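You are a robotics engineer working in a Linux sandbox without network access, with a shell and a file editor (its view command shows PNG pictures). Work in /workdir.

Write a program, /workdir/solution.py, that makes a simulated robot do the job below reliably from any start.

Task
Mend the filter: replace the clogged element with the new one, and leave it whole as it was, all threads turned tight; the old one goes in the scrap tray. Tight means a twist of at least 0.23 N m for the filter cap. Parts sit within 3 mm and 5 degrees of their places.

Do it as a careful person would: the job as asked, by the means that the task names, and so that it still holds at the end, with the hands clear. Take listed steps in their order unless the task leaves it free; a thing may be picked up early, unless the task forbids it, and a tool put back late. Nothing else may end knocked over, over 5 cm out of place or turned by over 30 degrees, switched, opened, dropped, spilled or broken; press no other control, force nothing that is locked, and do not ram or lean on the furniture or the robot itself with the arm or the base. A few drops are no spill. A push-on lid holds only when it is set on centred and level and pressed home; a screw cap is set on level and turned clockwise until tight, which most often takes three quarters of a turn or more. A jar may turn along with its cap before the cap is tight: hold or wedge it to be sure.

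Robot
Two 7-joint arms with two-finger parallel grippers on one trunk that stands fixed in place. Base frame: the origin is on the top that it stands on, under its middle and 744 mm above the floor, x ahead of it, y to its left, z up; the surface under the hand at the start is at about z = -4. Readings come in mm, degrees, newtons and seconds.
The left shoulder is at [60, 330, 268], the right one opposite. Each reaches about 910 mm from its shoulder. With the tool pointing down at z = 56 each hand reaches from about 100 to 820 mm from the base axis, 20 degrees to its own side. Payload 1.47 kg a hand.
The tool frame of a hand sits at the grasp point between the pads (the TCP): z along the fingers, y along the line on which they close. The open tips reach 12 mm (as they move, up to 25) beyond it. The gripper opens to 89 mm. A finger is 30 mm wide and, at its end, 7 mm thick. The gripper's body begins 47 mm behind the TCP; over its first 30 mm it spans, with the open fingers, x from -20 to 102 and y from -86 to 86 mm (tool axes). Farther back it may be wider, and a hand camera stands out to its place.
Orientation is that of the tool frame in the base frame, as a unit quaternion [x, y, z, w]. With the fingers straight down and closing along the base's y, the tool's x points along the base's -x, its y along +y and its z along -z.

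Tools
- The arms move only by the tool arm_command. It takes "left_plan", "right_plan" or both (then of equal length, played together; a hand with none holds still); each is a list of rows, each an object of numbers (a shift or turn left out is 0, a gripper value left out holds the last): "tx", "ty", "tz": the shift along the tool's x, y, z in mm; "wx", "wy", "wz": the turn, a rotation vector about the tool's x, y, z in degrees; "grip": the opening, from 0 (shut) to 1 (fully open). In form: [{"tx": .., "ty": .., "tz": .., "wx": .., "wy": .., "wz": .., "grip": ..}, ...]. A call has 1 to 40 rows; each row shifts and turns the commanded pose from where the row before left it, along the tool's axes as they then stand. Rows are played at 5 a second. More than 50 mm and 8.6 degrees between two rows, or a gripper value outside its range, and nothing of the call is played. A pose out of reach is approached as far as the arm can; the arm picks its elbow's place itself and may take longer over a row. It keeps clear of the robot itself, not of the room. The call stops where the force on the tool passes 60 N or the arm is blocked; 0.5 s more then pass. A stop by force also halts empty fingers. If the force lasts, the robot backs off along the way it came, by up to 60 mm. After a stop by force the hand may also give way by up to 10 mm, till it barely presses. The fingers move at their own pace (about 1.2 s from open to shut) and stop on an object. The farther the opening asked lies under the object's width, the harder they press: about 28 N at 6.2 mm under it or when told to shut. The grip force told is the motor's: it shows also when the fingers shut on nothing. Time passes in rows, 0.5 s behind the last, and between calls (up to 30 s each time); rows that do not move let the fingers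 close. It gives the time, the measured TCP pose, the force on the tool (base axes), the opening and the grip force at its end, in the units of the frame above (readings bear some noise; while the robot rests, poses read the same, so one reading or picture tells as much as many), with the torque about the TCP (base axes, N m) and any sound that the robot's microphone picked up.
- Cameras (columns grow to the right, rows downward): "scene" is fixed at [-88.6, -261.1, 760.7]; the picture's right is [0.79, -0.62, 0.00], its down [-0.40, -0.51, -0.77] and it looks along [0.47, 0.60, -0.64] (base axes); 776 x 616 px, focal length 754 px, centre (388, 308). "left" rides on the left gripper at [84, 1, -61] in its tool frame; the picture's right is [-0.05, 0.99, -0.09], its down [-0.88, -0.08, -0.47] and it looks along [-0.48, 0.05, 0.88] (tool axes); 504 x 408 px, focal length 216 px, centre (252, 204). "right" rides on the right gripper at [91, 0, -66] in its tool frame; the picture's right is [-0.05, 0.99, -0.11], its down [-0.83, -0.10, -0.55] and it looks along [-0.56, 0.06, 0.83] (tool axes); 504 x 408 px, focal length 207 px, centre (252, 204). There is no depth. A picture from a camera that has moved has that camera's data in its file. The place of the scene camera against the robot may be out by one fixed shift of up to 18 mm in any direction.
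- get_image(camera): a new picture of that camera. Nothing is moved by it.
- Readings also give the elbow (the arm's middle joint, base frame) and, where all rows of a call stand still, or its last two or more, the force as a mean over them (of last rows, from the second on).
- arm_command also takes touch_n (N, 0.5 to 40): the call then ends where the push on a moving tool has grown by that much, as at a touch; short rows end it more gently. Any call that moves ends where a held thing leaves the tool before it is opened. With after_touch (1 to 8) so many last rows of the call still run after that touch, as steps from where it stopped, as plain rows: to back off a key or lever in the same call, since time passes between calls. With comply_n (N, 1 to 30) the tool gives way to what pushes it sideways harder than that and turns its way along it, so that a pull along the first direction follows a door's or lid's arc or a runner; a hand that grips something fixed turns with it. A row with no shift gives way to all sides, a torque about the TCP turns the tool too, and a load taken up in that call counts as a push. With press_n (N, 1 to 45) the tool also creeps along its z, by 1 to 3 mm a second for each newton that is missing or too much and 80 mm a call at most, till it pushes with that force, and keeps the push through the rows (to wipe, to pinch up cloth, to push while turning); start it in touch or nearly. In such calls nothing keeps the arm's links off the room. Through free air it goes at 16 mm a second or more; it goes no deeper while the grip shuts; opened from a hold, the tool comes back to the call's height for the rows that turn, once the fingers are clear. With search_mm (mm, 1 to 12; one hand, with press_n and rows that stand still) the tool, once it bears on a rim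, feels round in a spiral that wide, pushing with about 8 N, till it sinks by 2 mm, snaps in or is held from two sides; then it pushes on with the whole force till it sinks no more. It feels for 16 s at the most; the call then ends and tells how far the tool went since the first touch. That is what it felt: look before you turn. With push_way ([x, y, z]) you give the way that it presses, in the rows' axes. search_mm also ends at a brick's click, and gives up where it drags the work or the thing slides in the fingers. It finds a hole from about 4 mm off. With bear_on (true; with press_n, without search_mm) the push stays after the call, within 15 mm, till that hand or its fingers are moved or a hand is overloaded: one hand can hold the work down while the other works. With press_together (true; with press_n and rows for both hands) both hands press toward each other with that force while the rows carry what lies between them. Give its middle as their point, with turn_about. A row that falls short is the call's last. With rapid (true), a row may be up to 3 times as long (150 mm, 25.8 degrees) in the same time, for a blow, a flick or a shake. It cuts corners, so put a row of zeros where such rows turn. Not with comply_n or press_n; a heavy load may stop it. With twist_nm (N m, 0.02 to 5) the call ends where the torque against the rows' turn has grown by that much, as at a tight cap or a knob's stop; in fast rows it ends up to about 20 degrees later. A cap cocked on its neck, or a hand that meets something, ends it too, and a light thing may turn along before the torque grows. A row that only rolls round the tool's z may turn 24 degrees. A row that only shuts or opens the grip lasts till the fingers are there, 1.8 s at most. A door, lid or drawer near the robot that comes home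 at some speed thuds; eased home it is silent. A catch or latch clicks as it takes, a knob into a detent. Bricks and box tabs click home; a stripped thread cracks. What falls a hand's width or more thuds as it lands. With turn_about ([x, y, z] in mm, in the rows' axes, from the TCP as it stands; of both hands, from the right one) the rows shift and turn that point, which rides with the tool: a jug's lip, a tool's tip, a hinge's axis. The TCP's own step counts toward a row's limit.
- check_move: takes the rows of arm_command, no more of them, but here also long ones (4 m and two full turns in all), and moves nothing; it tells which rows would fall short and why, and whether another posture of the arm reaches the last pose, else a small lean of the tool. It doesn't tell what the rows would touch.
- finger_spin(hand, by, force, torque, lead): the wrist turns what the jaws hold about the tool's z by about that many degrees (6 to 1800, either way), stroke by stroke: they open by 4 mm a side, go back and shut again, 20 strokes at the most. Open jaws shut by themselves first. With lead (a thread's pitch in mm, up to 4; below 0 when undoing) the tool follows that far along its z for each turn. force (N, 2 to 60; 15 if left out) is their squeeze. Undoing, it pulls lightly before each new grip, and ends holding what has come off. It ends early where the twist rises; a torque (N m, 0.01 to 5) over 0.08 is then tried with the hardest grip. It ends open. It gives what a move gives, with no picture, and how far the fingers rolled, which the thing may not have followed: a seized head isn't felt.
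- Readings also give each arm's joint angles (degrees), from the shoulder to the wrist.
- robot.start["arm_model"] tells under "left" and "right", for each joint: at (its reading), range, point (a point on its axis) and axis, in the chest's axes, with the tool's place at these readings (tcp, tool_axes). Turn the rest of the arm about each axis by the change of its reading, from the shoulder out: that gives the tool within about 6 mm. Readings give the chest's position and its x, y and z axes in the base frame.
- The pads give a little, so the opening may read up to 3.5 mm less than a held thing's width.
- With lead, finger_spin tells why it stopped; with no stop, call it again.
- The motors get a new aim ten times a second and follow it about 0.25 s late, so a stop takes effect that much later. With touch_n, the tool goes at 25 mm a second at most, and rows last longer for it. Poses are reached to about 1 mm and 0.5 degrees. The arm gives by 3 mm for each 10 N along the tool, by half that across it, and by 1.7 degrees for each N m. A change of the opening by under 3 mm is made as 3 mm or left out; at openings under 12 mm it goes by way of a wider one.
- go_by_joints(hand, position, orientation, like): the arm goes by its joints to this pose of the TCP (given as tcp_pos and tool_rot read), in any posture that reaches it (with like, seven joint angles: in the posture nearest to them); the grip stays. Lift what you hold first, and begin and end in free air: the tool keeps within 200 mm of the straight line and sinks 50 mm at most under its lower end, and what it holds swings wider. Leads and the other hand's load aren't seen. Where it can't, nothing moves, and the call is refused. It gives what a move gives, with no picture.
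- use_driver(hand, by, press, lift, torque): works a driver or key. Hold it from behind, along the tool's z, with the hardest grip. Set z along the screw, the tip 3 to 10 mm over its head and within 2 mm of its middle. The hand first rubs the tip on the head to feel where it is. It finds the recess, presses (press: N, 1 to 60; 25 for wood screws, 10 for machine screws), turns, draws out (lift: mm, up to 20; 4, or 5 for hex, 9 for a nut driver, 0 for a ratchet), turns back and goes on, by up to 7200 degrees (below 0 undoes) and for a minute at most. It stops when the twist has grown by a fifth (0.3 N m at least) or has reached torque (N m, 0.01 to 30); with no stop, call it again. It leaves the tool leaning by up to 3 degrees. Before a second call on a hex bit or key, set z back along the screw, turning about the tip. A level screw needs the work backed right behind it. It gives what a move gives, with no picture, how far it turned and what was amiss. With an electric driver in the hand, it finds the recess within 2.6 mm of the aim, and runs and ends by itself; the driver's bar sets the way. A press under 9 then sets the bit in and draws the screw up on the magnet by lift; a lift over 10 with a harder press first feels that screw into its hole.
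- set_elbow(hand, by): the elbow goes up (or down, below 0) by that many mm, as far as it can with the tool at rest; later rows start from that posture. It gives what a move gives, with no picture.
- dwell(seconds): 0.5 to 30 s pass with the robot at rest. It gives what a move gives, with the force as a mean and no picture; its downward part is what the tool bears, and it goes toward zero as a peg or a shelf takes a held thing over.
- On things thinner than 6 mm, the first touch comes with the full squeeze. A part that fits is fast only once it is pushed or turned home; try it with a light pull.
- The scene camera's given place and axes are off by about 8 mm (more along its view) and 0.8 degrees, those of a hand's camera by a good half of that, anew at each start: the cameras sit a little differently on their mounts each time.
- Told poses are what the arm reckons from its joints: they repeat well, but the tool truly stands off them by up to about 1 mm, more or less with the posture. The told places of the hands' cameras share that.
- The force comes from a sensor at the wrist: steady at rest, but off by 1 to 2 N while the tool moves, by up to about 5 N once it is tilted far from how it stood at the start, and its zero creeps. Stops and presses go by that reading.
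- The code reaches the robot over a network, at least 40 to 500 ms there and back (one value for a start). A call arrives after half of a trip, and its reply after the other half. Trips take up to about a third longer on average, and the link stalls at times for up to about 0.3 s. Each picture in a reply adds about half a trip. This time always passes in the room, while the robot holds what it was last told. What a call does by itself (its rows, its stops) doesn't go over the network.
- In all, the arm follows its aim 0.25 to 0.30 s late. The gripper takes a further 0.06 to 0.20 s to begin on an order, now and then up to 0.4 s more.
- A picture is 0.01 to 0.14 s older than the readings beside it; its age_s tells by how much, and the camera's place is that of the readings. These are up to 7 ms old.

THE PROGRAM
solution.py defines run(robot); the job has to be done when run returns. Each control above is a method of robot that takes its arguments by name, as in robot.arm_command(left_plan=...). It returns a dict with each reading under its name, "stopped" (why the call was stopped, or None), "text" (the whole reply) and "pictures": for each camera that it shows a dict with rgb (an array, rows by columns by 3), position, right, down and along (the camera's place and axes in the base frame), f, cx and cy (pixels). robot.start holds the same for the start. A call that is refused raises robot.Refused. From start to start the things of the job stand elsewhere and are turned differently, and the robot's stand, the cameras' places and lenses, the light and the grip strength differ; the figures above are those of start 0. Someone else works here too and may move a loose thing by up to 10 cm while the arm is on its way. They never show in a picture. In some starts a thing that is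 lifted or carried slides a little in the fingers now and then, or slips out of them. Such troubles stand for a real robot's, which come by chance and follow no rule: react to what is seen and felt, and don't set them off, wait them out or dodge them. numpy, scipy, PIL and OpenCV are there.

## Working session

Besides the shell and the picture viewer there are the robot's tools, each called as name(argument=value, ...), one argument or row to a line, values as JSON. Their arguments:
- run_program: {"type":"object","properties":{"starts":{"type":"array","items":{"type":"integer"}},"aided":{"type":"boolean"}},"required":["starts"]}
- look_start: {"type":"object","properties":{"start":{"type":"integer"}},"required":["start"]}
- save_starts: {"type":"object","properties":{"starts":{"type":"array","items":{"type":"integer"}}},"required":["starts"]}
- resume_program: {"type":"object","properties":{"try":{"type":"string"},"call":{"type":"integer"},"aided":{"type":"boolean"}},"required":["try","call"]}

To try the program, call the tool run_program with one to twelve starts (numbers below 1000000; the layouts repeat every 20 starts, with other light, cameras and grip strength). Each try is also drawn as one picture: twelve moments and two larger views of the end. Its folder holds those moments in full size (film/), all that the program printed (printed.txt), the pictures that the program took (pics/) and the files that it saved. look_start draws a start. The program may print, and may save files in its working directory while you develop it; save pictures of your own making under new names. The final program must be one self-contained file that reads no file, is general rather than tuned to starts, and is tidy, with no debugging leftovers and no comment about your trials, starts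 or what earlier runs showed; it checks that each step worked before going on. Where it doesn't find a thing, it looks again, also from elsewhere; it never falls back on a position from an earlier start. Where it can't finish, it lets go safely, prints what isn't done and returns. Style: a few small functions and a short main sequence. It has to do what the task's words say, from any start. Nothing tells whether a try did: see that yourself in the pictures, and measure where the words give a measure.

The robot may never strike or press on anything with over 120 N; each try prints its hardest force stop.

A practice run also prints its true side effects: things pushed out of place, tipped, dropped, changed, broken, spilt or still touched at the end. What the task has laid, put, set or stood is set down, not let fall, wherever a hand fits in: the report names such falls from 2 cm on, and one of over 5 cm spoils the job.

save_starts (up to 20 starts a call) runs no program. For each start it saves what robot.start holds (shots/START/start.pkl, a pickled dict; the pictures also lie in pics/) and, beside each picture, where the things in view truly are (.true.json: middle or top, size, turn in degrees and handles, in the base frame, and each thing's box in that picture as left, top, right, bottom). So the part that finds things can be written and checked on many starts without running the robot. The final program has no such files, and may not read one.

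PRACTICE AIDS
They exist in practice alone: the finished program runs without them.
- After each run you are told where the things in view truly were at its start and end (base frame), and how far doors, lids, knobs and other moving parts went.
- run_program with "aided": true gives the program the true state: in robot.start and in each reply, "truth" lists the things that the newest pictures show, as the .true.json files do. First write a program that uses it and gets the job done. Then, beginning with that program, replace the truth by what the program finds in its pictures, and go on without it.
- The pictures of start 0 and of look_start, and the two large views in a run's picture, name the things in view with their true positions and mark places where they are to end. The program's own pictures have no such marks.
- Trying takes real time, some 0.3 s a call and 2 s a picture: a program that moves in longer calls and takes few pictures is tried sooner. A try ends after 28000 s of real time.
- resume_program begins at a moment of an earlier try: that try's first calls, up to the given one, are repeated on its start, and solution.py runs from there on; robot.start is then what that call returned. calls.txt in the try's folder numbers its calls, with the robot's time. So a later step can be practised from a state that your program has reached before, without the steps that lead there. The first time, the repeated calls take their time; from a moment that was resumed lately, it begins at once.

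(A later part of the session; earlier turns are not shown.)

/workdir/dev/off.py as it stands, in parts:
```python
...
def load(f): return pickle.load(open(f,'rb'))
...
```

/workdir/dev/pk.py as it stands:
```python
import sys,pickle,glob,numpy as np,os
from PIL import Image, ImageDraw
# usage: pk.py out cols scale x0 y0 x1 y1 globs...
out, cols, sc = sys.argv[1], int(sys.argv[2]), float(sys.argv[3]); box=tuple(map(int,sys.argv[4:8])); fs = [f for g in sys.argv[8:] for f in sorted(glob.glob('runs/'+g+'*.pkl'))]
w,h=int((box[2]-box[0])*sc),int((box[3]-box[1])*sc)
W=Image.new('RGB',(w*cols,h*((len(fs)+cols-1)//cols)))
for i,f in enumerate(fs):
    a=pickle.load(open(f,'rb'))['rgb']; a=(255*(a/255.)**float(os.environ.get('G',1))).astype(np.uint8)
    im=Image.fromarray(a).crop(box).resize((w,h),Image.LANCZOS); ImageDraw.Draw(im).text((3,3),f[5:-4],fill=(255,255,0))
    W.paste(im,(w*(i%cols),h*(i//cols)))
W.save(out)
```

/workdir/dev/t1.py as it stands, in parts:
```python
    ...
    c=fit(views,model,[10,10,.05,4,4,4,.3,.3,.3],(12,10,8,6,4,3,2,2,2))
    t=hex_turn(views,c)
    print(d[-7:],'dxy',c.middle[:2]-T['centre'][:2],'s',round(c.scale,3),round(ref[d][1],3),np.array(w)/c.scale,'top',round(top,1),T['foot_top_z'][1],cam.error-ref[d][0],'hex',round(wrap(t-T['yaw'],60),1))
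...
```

```bash
cd /workdir && sed -i 's/t=hex_turn(views,c)/t=0/' dev/t1.py && python dev/t1.py && python dev/t6.py
```

```text
start21 dxy [ 0.16 -0.37] s 0.97 0.972 [40.63 36.2  48.27 54.25] top 156.5 157.0 [ 0.03 -0.73 -0.09  0.09 -0.31  0.27] hex -27.0
start23 dxy [-0.08  0.14] s 1.063 1.065 [39.89 35.75 47.04 53.34] top 165.8 166.0 [-0.47 -0.33 -0.23 -0.11 -0.12 -0.04] hex 9.0
start24 dxy [-0.25 -0.52] s 0.921 0.921 [39.95 35.93 47.33 53.41] top 142.0 142.0 [ 0.41  0.48 -0.37  0.13  0.09 -0.11] hex 26.0
start26 dxy [1.15 0.77] s 1.025 1.009 [39.91 35.52 46.74 53.87] top 162.6 162.0 [ 1.74  0.35 -2.38  0.11  0.24 -0.55] hex 15.0
start31 dxy [ 0.01 -0.57] s 0.994 0.994 [39.84 35.92 47.39 54.03] top 155.8 156.0 [-0.07 -0.5  -0.49 -0.1  -0.15  0.21] hex 9.0
start33 dxy [-0.65 -0.19] s 0.996 1.012 [40.56 36.14 48.19 55.02] top 162.1 163.0 [-1.73 -0.19  1.39 -0.28 -0.06  0.1 ] hex 29.0
start35 dxy [0.29 0.3 ] s 0.927 0.928 [40.04 36.37 46.95 53.21] top 144.6 144.0 [-0.12 -0.75 -0.69 -0.03 -0.25  0.18] hex -2.0
/workdir/runs/008_start21
/workdir/runs/009_start23
retainer  [ 0.21 -0.08] [1.] [-0.07 -0.48] [0.67] free [ 0.64 -0.13 -0.79] 0.8 y -0.09 hand [ 0.9 -1.   0. ] [-0.5  0.6  0. ] [-0.7  0.7 -0.3]
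strainer  [-0.03 -0.2 ] [0.73] [-0.51  0.01] [0.19] free [ 0.33 -0.04 -0.61] 0.8 y -0.29 hand [ 1.1 -0.9  1. ] [ 4.8 -5.1  1.7] [ 0.8 -1.4 -3.9]
clogged   [-0.86 -0.21] [-0.22] [1.57 0.05] [-0.12] free [ 0.77  0.6  -0.08] 0.8 y -0.07 hand [-0.6  0.  -0.9] [-1.5 -0.1  1.3] [-1.7  0.7  0.9]
new elem  [0.17 0.29] [0.96] [ 0.15 -0.27] [0.89] free [ 0.26  0.06 -0.08] 0.3 y -0.12 hand [ 0.3 -0.2 -0.6] [-0.1  0.  -0.1] [-0.2  0.1  0. ]
strainer  [-0.81 -0.18] [0.97] [-0.39 -0.26] [0.22] free [-0.87 -0.23  0.05] 0.3 y -0.6 hand [ 0.4 -0.3  0.9] [ 0.3 -0.3  0.5] [ 3.6 -1.7  5.1]
retainer  [-0.31  0.66] [1.] [-0.6   0.23] [0.67] free [ 0.21  0.55 -0.86] 0.4 y -0.15 hand [ 0.4 -0.4 -0.6] [ 0.4 -0.5  0.2] [  0.3  -1.7 -18.9]
filter c  [0.13 0.12] [0.73] [0.2  0.07] [0.59] free [ 0.11  0.05 -0.24] 0.3 y 0.17 hand [-0.1 -0.2  0.3] [-0.   0.1 -0.1] [-0.7  0.9  0.3]
/workdir/runs/009_start24
retainer  [-0.23  0.17] [1.] [-0.13 -0.25] [0.67] free [-0.21  0.04  0.05] 0.6 y 0.37 hand [ 0.3 -0.3 -0.2] [-0.  -0.1 -0.1] [ 0.  -4.8 -0.5]
strainer  [-0.39  0.19] [0.85] [ 0.37 -0.66] [0.26] free [-1.07  0.1   1.14] 1.4 y 0.43 hand [ 0.9 -0.9  0.4] [ 0.8 -0.8  0.2] [ 0.2 -0.2  0.5]
clogged   [-0.31 -0.05] [0.65] [-0.44 -0.26] [0.33] free [-0.22 -0.23 -0.31] 0.7 y 0.3 hand [ 2.2 -1.5 -0.2] [-1.6  0.8  0.2] [-1.3  0.4 -0.1]
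new elem  [-0.8  -0.38] [0.8] [-0.58  0.55] [0.75] free [-0.09 -0.11 -0.87] 0.2 y 0.29 hand [ 1.3 -1.3 -0.5] [-0.3  0.1 -0. ] [-0.3  0.2 -0. ]
strainer  [-0.08  0.64] [0.79] [0.27 1.06] [0.35] free [-0.33  0.82  0.49] 0.3 y 0.41 hand [ 0.5 -0.5  1. ] [ 0.3 -0.3 -0.4] [ 0.2 -0.2 -0.4]
retainer  [0.12 0.42] [1.] [-0.06  0.04] [0.67] free [ 0.7  0.2 -0.9] 0.2 y 0.33 hand [ 0.9 -1.   0.2] [ 0.2 -0.4 -0. ] [-0.9  1.1 -1.8]
filter c  [-0.49  0.9 ] [0.72] [-0.34  0.36] [0.86] free [-0.7   0.57 -0.77] 1.4 y 1.15 hand [-0.3 -0.2  0.9] [0.  0.  0.1] [ 0.5 -0.2 -1. ]
/workdir/runs/009_start26
retainer  [-1.05 -0.14] [1.] [-1.93  1.25] [0.61] free [-0.17  0.1  -1.77] 3.7 y -0.31 hand [ 0.6 -0.6 -0.1] [-0.4  0.3  0.3] [-0.3  0.2 -0.4]
strainer  [-1.09  0.61] [0.91] [-1.59  0.81] [0.18] free [-0.29  0.67 -1.1 ] 0.6 y -0.34 hand [ 1.6 -1.3 -0.3] [ 0.7 -0.6  0.5] [-0.   0.   0.2]
clogged   [-1.45 -0.84] [0.57] [1.22 1.46] [0.11] free [-5.89 -1.16 -1.62] 9.9 y 2.43 hand [ -8.6  -1.5 -10.6] [10.7 -2.6  6.2] [ 8.8 -1.2  7.5]
new elem  [ 0.19 -0.38] [0.92] [-1.03 -0.13] [0.72] free [ 0.79 -0.17 -1.19] 0.2 y -0.41 hand [ 1.8 -1.3  0.2] [-0.5  0.2 -0.2] [-0.3  0.2 -0. ]
strainer  [-0.11 -0.01] [0.81] [-1.43 -0.6 ] [0.22] free [ 1.41 -0.12 -2.48] 1.4 y -0.37 hand [ 1.8 -1.6  0.4] [ 0.3 -0.2 -0.2] [ 0.4 -0.3 -0.3]
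retainer  [-0.5   0.16] [1.] [-1.17 -0.96] [0.61] free [ 0.51  0.   -1.85] 2.2 y -0.19 hand [ 0.9 -0.9  0.1] [-0.6  0.2 -1.2] [-1.1  1.4 -2.4]
/workdir/runs/009_start31
retainer  [-0.37 -0.01] [1.] [-0.82 -0.43] [0.61] free [ 0.12 -0.12 -0.88] 1.2 y -0.01 hand [ 0.4 -0.4 -0.2] [-0.2  0.2 -0.1] [ 0.1 -0.1 -0.1]
strainer  [-0.48 -0.25] [0.74] [-1.   -0.34] [0.17] free [ 0.21 -0.28 -1.07] 0.6 y 0.0 hand [ 0.7 -0.7  0.1] [ 0.6 -0.6  0.1] [ 0.4 -0.3  0.1]
clogged   [-0.21 -0.09] [0.5] [-0.33  0.22] [0.24] free [ 1.75  0.13 -0.54] 1.2 y -0.03 hand [ 3.  -0.3  1.8] [-1.2  0.1 -0.8] [-1.1  0.  -0.7]
new elem  [-0.14  0.13] [1.] [-0.74  0.19] [1.] free [ 0.2   0.14 -0.59] 0.2 y 0.02 hand [ 0.8 -0.6 -0.1] [-0.1  0.  -0. ] [ 0.2 -0.1 -0. ]
strainer  [-0.78 -0.49] [0.7] [-1.06  0.02] [0.22] free [-0.26 -0.34 -0.68] 0.6 y 0.01 hand [ 1.  -0.9  0.5] [ 0.2 -0.2 -0. ] [-0.1  0.1 -0.6]
retainer  [-0.19 -0.42] [1.] [-0.78 -0.24] [0.61] free [ 0.3  -0.32 -1.01] 0.8 y -0.11 hand [ 0.2 -0.2 -0.9] [ 0.1 -0.2  0.5] [-0.7  0.9 -1.7]
filter c  [ 0.36 -0.21] [1.] [-0.06 -0.33] [0.85] free [ 0.23 -0.26 -0.57] 0.1 y -0.08 hand [ 0.1 -1.5  0.3] [-0.1  0.5 -0.2] [-0.   0.   0.1]
/workdir/runs/009_start33
retainer  [-0.02 -0.4 ] [1.] [ 0.41 -0.78] [0.67] free [-0.27 -0.49  0.63] 1.9 y -0.24 hand [ 0. -0. -0.] [-0.4  0.6 -0.8] [-0.4  0.4 -0.4]
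strainer  [-0.19 -0.36] [0.28] [ 0.31 -0.74] [-0.04] free [ 0.03 -0.46 -0.08] 1.5 y -0.14 hand [ 0.5 -0.6 -0.4] [ 0.4 -0.3  0.4] [ 0.2 -0.2  0.3]
clogged   [-0.22  0.14] [0.51] [0.03 0.31] [0.24] free [-0.48  0.32  0.01] 0.5 y -0.29 hand [ 0.3 -0.3 -0.4] [-0.   0.1  0.1] [-0.2  0.2  0.2]
new elem  [0.16 0.98] [0.93] [0.99 0.17] [0.88] free [0.09 0.59 0.46] 0.6 y -0.11 hand [-0.4  0.3 -0.1] [-0.1 -0.1 -0.1] [-0.3  0.1  0. ]
strainer  [1.33 0.7 ] [0.42] [1.82 0.33] [-0.22] free [0.87 0.61 0.83] 0.7 y -0.13 hand [0.1 0.1 0.6] [ 0.5 -0.4 -0.4] [ 0.2 -0.1 -0.2]
retainer  [0.68 1.37] [1.] [0.96 0.87] [0.61] free [0.46 1.24 0.47] 0.4 y -0.12 hand [-1.4  1.5 -1.9] [ 0.6 -0.7  2. ] [ 0.2 -0.2  0. ]
filter c  [0.18 1.09] [0.79] [0.51 0.66] [0.83] free [ 0.39  0.79 -0.86] 0.4 y 0.15 hand [ 0.1 -0.5 -0.1] [-0.3  0.3  0. ] [-0.1  0.6  0.2]
/workdir/runs/009_start35
retainer  [-0.65  0.17] [1.] [-1.17  0.63] [0.61] free [-0.17  0.31 -0.94] 1.2 y 0.13 hand [ 0.3 -0.3 -0.6] [-0.3  0.3  1. ] [-0.2  0.3 -0.1]
strainer  [-0.55  0.65] [0.86] [-0.85  0.04] [0.29] free [ 0.39  0.43 -1.18] 0.8 y 0.16 hand [ 1.2 -1.1 -0.2] [ 0.1 -0.2 -0.4] [-0.3  0.1 -0.4]
clogged   [-1.68  0.6 ] [0.67] [-2.4  -0.04] [0.29] free [-0.77  0.31 -0.99] 0.2 y 0.18 hand [ 1.6 -1.1 -0.5] [0.2 0.2 0.6] [ 0.7 -0.2  0.5]
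```

```bash
cd /workdir && G=0.8 python dev/pk.py pics/t.png 6 1.4 140 100 360 370 '009_start33/02[1-5]*' '009_start33/037*' '009_start33/03[89]*' '009_start33/040' '009_start23/04[3-5]' '009_start26/02[6-9]' '009_start35/02[67]' '009_start24/02[6-9]' '009_start24/03[45]'
```

```text
(no output)
```

View /workdir/pics/t.png

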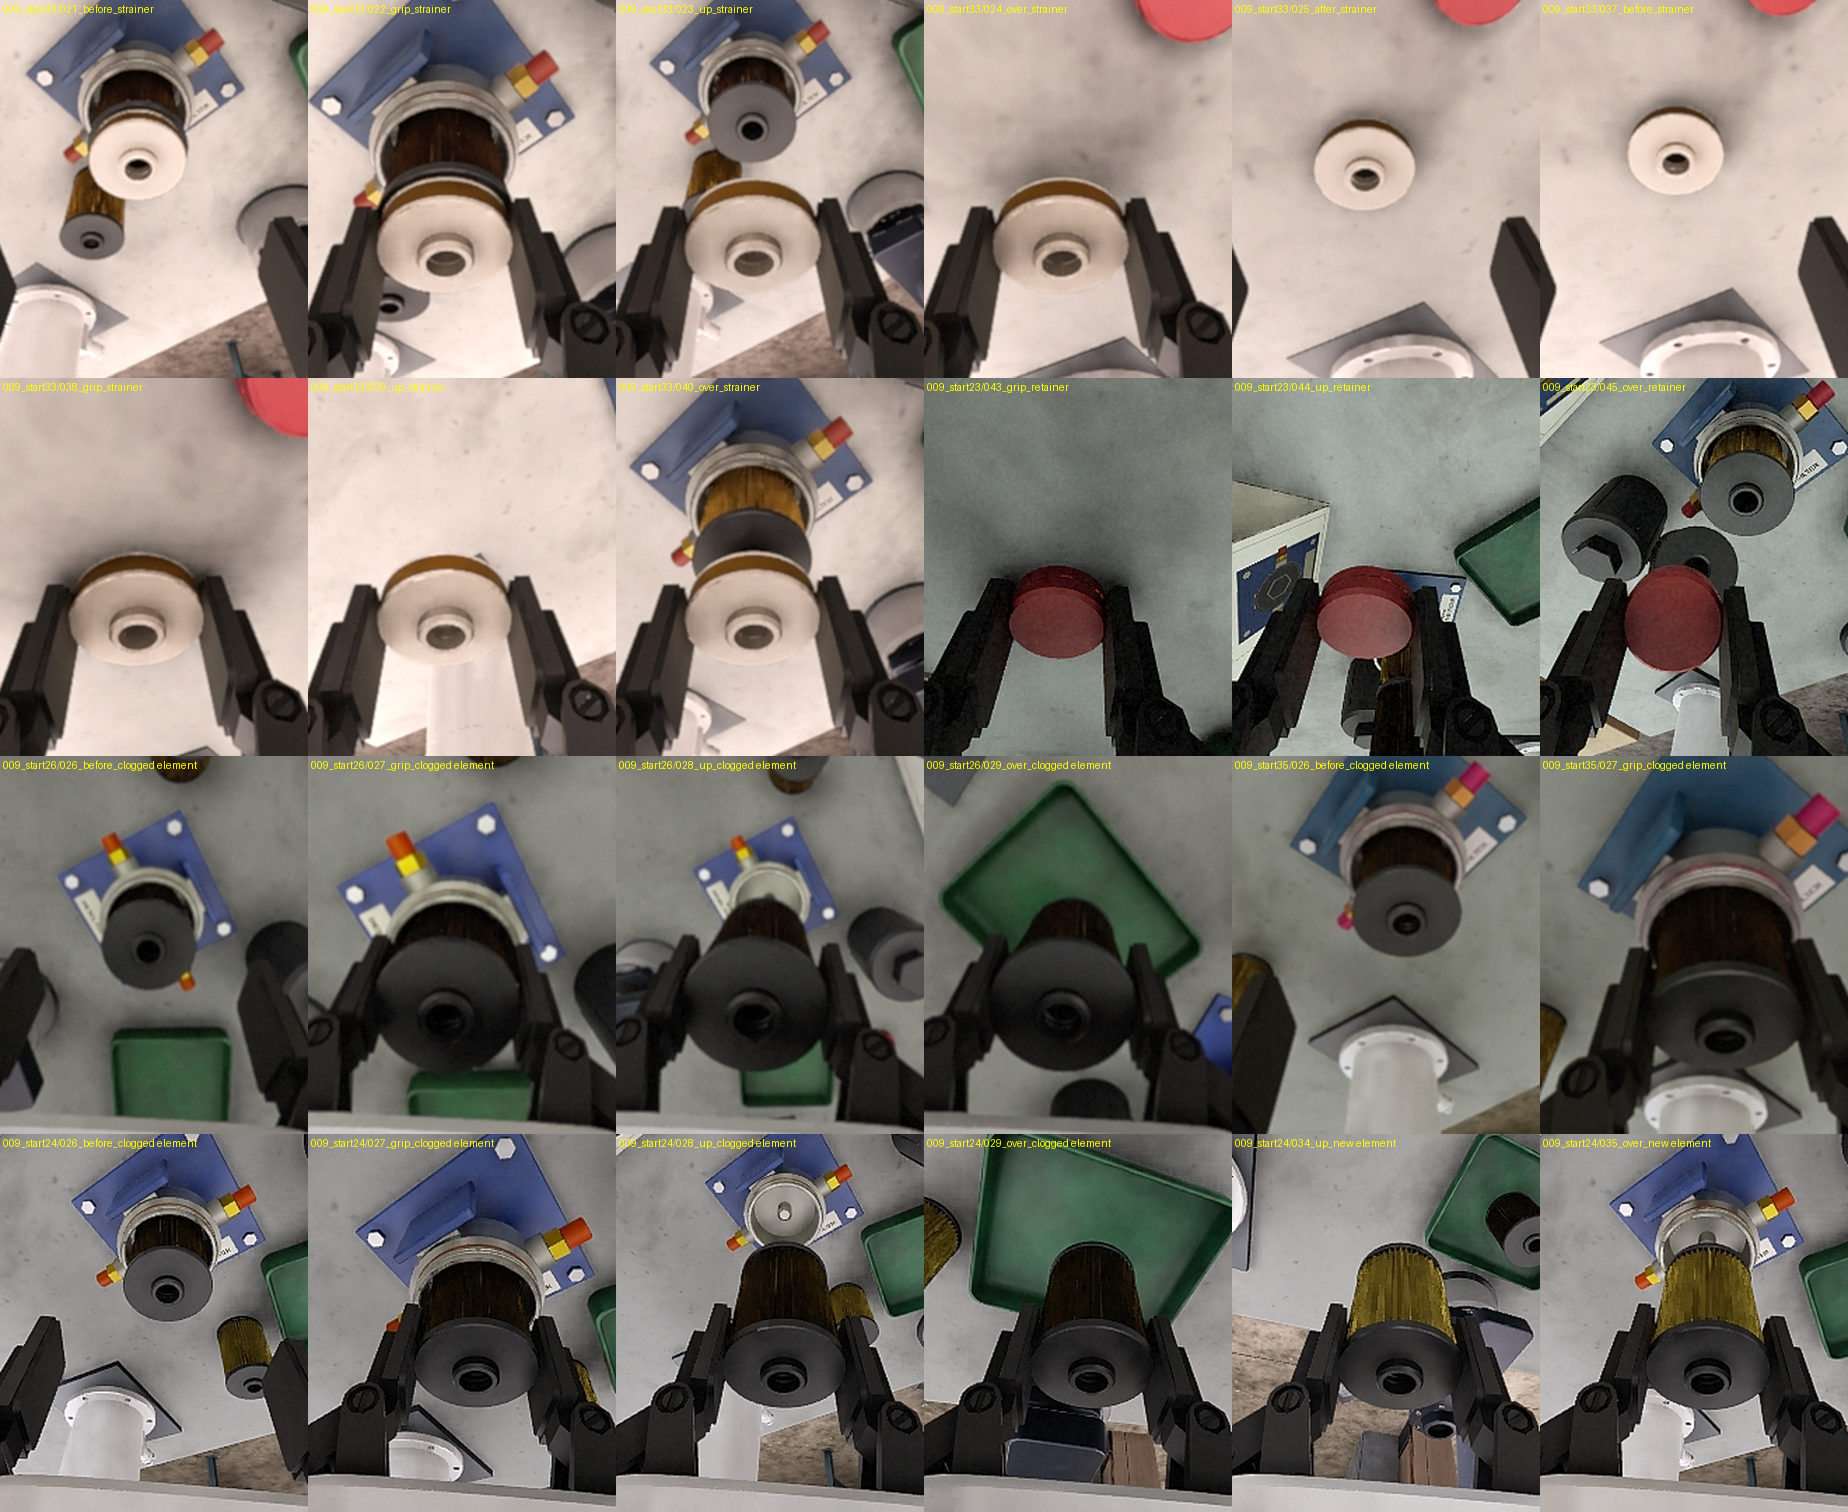

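```bash
cd /workdir && grep -h -E "^(touch|at hex|grip t|turned|pull|put|screw|slow|searched)" runs/009_start31/log.txt | cut -c1-150 | sed 's/ j .*//' ; grep -B3 -A3 "inhand over retainer" runs/009_start23/log.txt | tail -7 | cut -c1-200; python - <<'E'
import pickle,glob,numpy as np
ref=pickle.load(open('dev/cal3.pkl','rb'))
for d in ref:
    f=glob.glob(d+'/*stack.pkl')
    if not f: continue
    T=pickle.load(open(f[0],'rb'))['truth']; z=T['new element']['foot_top_z'][0]; s=ref[d][1]
    print(d[-7:],round(s,3),[((np.array(T[n]['foot_top_z'])-z)/s).round(1).tolist() for n in ('clogged element','strainer','retainer')])
for d in sorted(glob.glob('runs/010*')):
    T=pickle.load(open(d+'/009_.pkl','rb'))['truth']; print(T['scrap tray']['size'],T['filter cap']['size'][0],end='; ')
E
```

```text
touch t 30.2 pos [535.5, 25.1, 180.1] yl 166.6 -0.0 F [-0.7, -0.3, 0.8] T [-0.01, -0.04, 0.0] w 0.0 20.6
at hex t 40.6 pos [534.2, 25.8, 170.4] yl -98.8 0.5 F [0.1, 0.1, 0.1] T [-0.02, 0.01, 0.01] w 54.9 0.1
grip t 42.7 pos [535.0, 25.6, 170.4] yl -98.9 0.4 F [2.5, -0.3, 0.0] T [0.0, -0.03, 0.04] w 39.6 27.3
turned t 45.8 pos [535.7, 24.0, 172.5] yl 141.3 -0.4 F [1.7, -2.1, -0.5] T [-0.13, -0.21, -0.07] w 39.6 27.3
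pull t 47.2 pos [535.7, 24.1, 172.5] yl 141.5 -0.4 F [0.3, -2.7, -0.2] T [0.0, -0.03, 0.02] w 39.6 27.7
grip t 55.7 pos [534.8, 24.9, 172.4] yl -98.8 0.2 F [0.2, 0.3, 0.1] T [-0.07, 0.03, 0.0] w 39.6 27.2
turned t 58.9 pos [534.9, 24.5, 174.6] yl 141.4 -0.3 F [-0.7, -0.8, -0.5] T [0.25, -0.13, 0.0] w 39.6 27.2
pull t 60.2 pos [534.9, 24.5, 174.6] yl 141.4 -0.3 F [-0.2, -0.3, -1.1] T [-0.02, 0.04, 0.01] w 39.6 27.4
grip t 67.6 pos [534.8, 24.8, 174.7] yl -98.8 0.3 F [0.0, 0.0, 0.1] T [-0.01, 0.01, 0.01] w 39.6 28.0
turned t 70.8 pos [535.1, 24.2, 176.7] yl 141.4 -0.3 F [-1.2, -1.0, -0.3] T [0.16, -0.35, 0.0] w 39.6 27.9
pull t 72.2 pos [535.2, 24.2, 176.7] yl 141.4 -0.2 F [-1.8, -1.7, -2.2] T [0.2, -0.26, 0.08] w 39.6 27.0
grip t 79.9 pos [535.0, 25.3, 176.0] yl -98.8 0.3 F [-0.1, 0.1, 0.2] T [-0.02, -0.01, 0.0] w 39.6 26.6
turned t 83.0 pos [535.3, 24.0, 177.8] yl 141.2 -0.2 F [1.2, -1.2, -2.5] T [0.18, -0.35, -0.01] w 39.6 26.7
pull t 84.4 pos [535.3, 24.0, 177.8] yl 141.2 -0.2 F [0.6, -1.0, -0.8] T [0.0, 0.01, -0.01] w 39.6 26.8
grip t 92.0 pos [535.0, 24.9, 178.1] yl -98.9 0.1 F [0.1, 0.2, 0.2] T [-0.01, 0.02, 0.0] w 39.6 27.1
turned t 95.3 pos [535.0, 25.0, 179.8] yl 141.4 -0.1 F [0.0, 0.0, -0.7] T [0.0, 0.01, 0.02] w 39.6 27.2
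pull t 97.0 pos [534.9, 25.0, 190.6] yl 141.1 0.0 F [-0.1, 0.2, -1.0] T [-0.03, -0.02, 0.01] w 39.6 26.7
put filter cap exp [ 579.8 -119.4  107.6] t 110.0 pos [580.3, -118.8, 107.5] yl -78.2 -0.0 F [-0.3, 0.1, 0.0] T [-0.07, 0.04, 0.0] w 39.6 26.6
put retainer exp [359.9 120.1  22.1] t 139.1 pos [360.8, 121.8, 21.9] yl -43.9 -0.1 F [-0.4, -0.8, 7.0] T [-0.13, 0.07, 0.0] w 35.7 28.0
put strainer exp [ 430.1 -159.7   21. ] t 168.5 pos [431.2, -159.8, 20.7] yl -75.2 0.1 F [0.1, 0.2, 0.5] T [-0.02, 0.02, 0.0] w 47.1 27.0
put clogged element exp [794.6 -22.1  59.9] t 205.2 pos [794.9, -22.4, 60.3] yl 22.5 44.4 F [2.1, -1.2, 1.9] T [0.15, 0.24, 0.18] w 53.7 26.9
put new element exp [534.5  25.9 106.5] t 239.6 pos [534.9, 25.7, 106.4] yl -63.3 0.1 F [-1.7, -1.9, 5.5] T [0.0, 0.23, 0.01] w 53.1 28.0
put strainer exp [534.5  25.7 133.6] t 270.0 pos [534.7, 26.2, 133.6] yl -62.9 0.2 F [0.3, -0.1, 0.9] T [-0.05, 0.08, 0.0] w 46.5 25.6
put retainer exp [534.6  26.  146.2] t 299.1 pos [535.2, 25.9, 146.5] yl -63.3 -0.1 F [0.3, -0.1, 1.0] T [0.03, 0.04, 0.01] w 35.7 28.1
put filter cap exp [534.5  24.7 170.4] t 333.5 pos [534.8, 24.5, 178.7] yl 156.5 0.0 F [0.4, -0.2, 0.3] T [-0.03, 0.07, -0.02] w 39.6 28.2
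screw t 340.7 pos [534.9, 24.6, 176.5] yl -83.4 0.2 F [3.7, -0.1, -0.6] T [-0.04, 0.05, 0.04] w 39.6 27.7
grip t 348.0 pos [534.9, 24.5, 176.5] yl 157.0 -0.0 F [0.0, -0.5, 0.3] T [-0.02, 0.07, 0.0] w 39.6 28.2
screw t 356.0 pos [534.8, 24.7, 174.7] yl -83.1 -0.2 F [0.3, -0.1, 0.3] T [0.02, 0.08, 0.05] w 39.6 27.6
grip t 362.5 pos [535.1, 24.5, 174.8] yl 156.6 -0.0 F [0.3, 0.0, 0.4] T [-0.04, 0.06, 0.0] w 39.6 26.8
screw t 369.7 pos [534.9, 24.5, 172.5] yl -83.1 -0.2 F [0.2, -0.1, 0.1] T [0.01, 0.08, -0.01] w 39.6 27.2
grip t 376.3 pos [535.2, 24.4, 172.8] yl 156.9 0.3 F [0.6, 0.1, 0.4] T [-0.04, 0.08, 0.0] w 39.6 27.2
screw t 383.0 pos [534.6, 24.8, 170.7] yl -83.1 0.0 F [0.2, -0.1, 0.3] T [-0.02, 0.03, -0.02] w 39.6 26.8
grip t 389.0 pos [535.4, 24.4, 170.8] yl 156.8 -0.1 F [-0.2, -0.2, 0.1] T [-0.03, 0.01, 0.01] w 39.6 28.4
screw t 393.4 pos [534.2, 24.4, 169.6] yl 3.4 -0.2 F [-0.1, -0.2, 0.0] T [-0.01, 0.09, -0.19] w 39.6 28.4
slow t 397.8 pos [534.2, 24.5, 169.5] yl -3.3 -0.2 F [0.5, -0.3, 0.3] T [0.02, 0.07, 0.27] w 39.6 27.5
slow t 403.3 pos [534.2, 24.5, 169.5] yl -11.3 -0.2 F [0.4, -0.2, -0.1] T [-0.04, 0.02, 0.37] w 39.6 28.2
slow t 405.9 pos [534.2, 24.6, 169.4] yl -15.3 -0.2 F [0.6, -0.2, 0.3] T [0.02, 0.08, 0.06] w 39.6 28.3
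EVENT t 292.8 pos [331.2, -69.3, 218.1] yl -57.4 -3.1 F [-0.6, 0.5, -0.7] T [-0.04, -0.07, 0.0] w 38.4 26.9 j [96, -34, -47, 142, -28, 59, 124] STOP
     stopped in row 9 (right hand): the force on the tool passed its limit at 63 N (the readings are from after the stop); the commanded pose is now the measured one {'stops so far': '1, the hardest a
over t 292.8 pos [331.2, -69.3, 218.1] yl -57.4 -3.1 F [-0.6, 0.5, -0.7] T [-0.04, -0.07, 0.0] w 38.4 26.9 j [96, -34, -47, 142, -28, 59, 124] STOP
  inhand over retainer [ 2.   0.8 11.2] 32
EVENT t 294.1 pos [318.4, -89.9, 219.5] yl -57.9 -3.3 F [-0.4, 0.0, 0.1] T [0.0, -0.05, -0.01] w 38.4 26.7 j [91, -40, -44, 145, -30, 61, 124] 
     None {'stops so far': '1, the hardest at 63 N'}
EVENT t 296.7 pos [316.9, -87.7, 172.6] yl -57.4 0.1 F [-0.3, 0.0, 0.0] T [-0.01, -0.03, 0.0] w 38.4 27.0 j [98, -29, -51, 144, -26, 59, 122] 
start21 0.972 [[42.2, 120.4], [115.2, 132.7], [127.6, 140.9]]
start23 1.065 [[41.3, 118.3], [113.6, 130.5], [125.8, 139.0]]
start24 0.921 [[42.3, 119.4], [113.9, 131.3], [125.9, 140.0]]
start26 1.009 [[42.6, 120.9], [115.9, 132.8], [127.8, 140.7]]
start31 0.994 [[42.3, 118.8], [113.7, 130.8], [125.8, 138.9]]
start33 1.012 [[41.5, 118.6], [113.6, 131.4], [126.5, 139.3]]
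start35 0.928 [[42.0, 119.6], [115.3, 132.5], [127.2, 140.1]]
[164.0, 124.0, 24.0] 74.0; [172.0, 129.0, 24.0] 76.0; Traceback (most recent call last):
  File "<stdin>", line 9, in <module>
KeyError: 'scrap tray'
```

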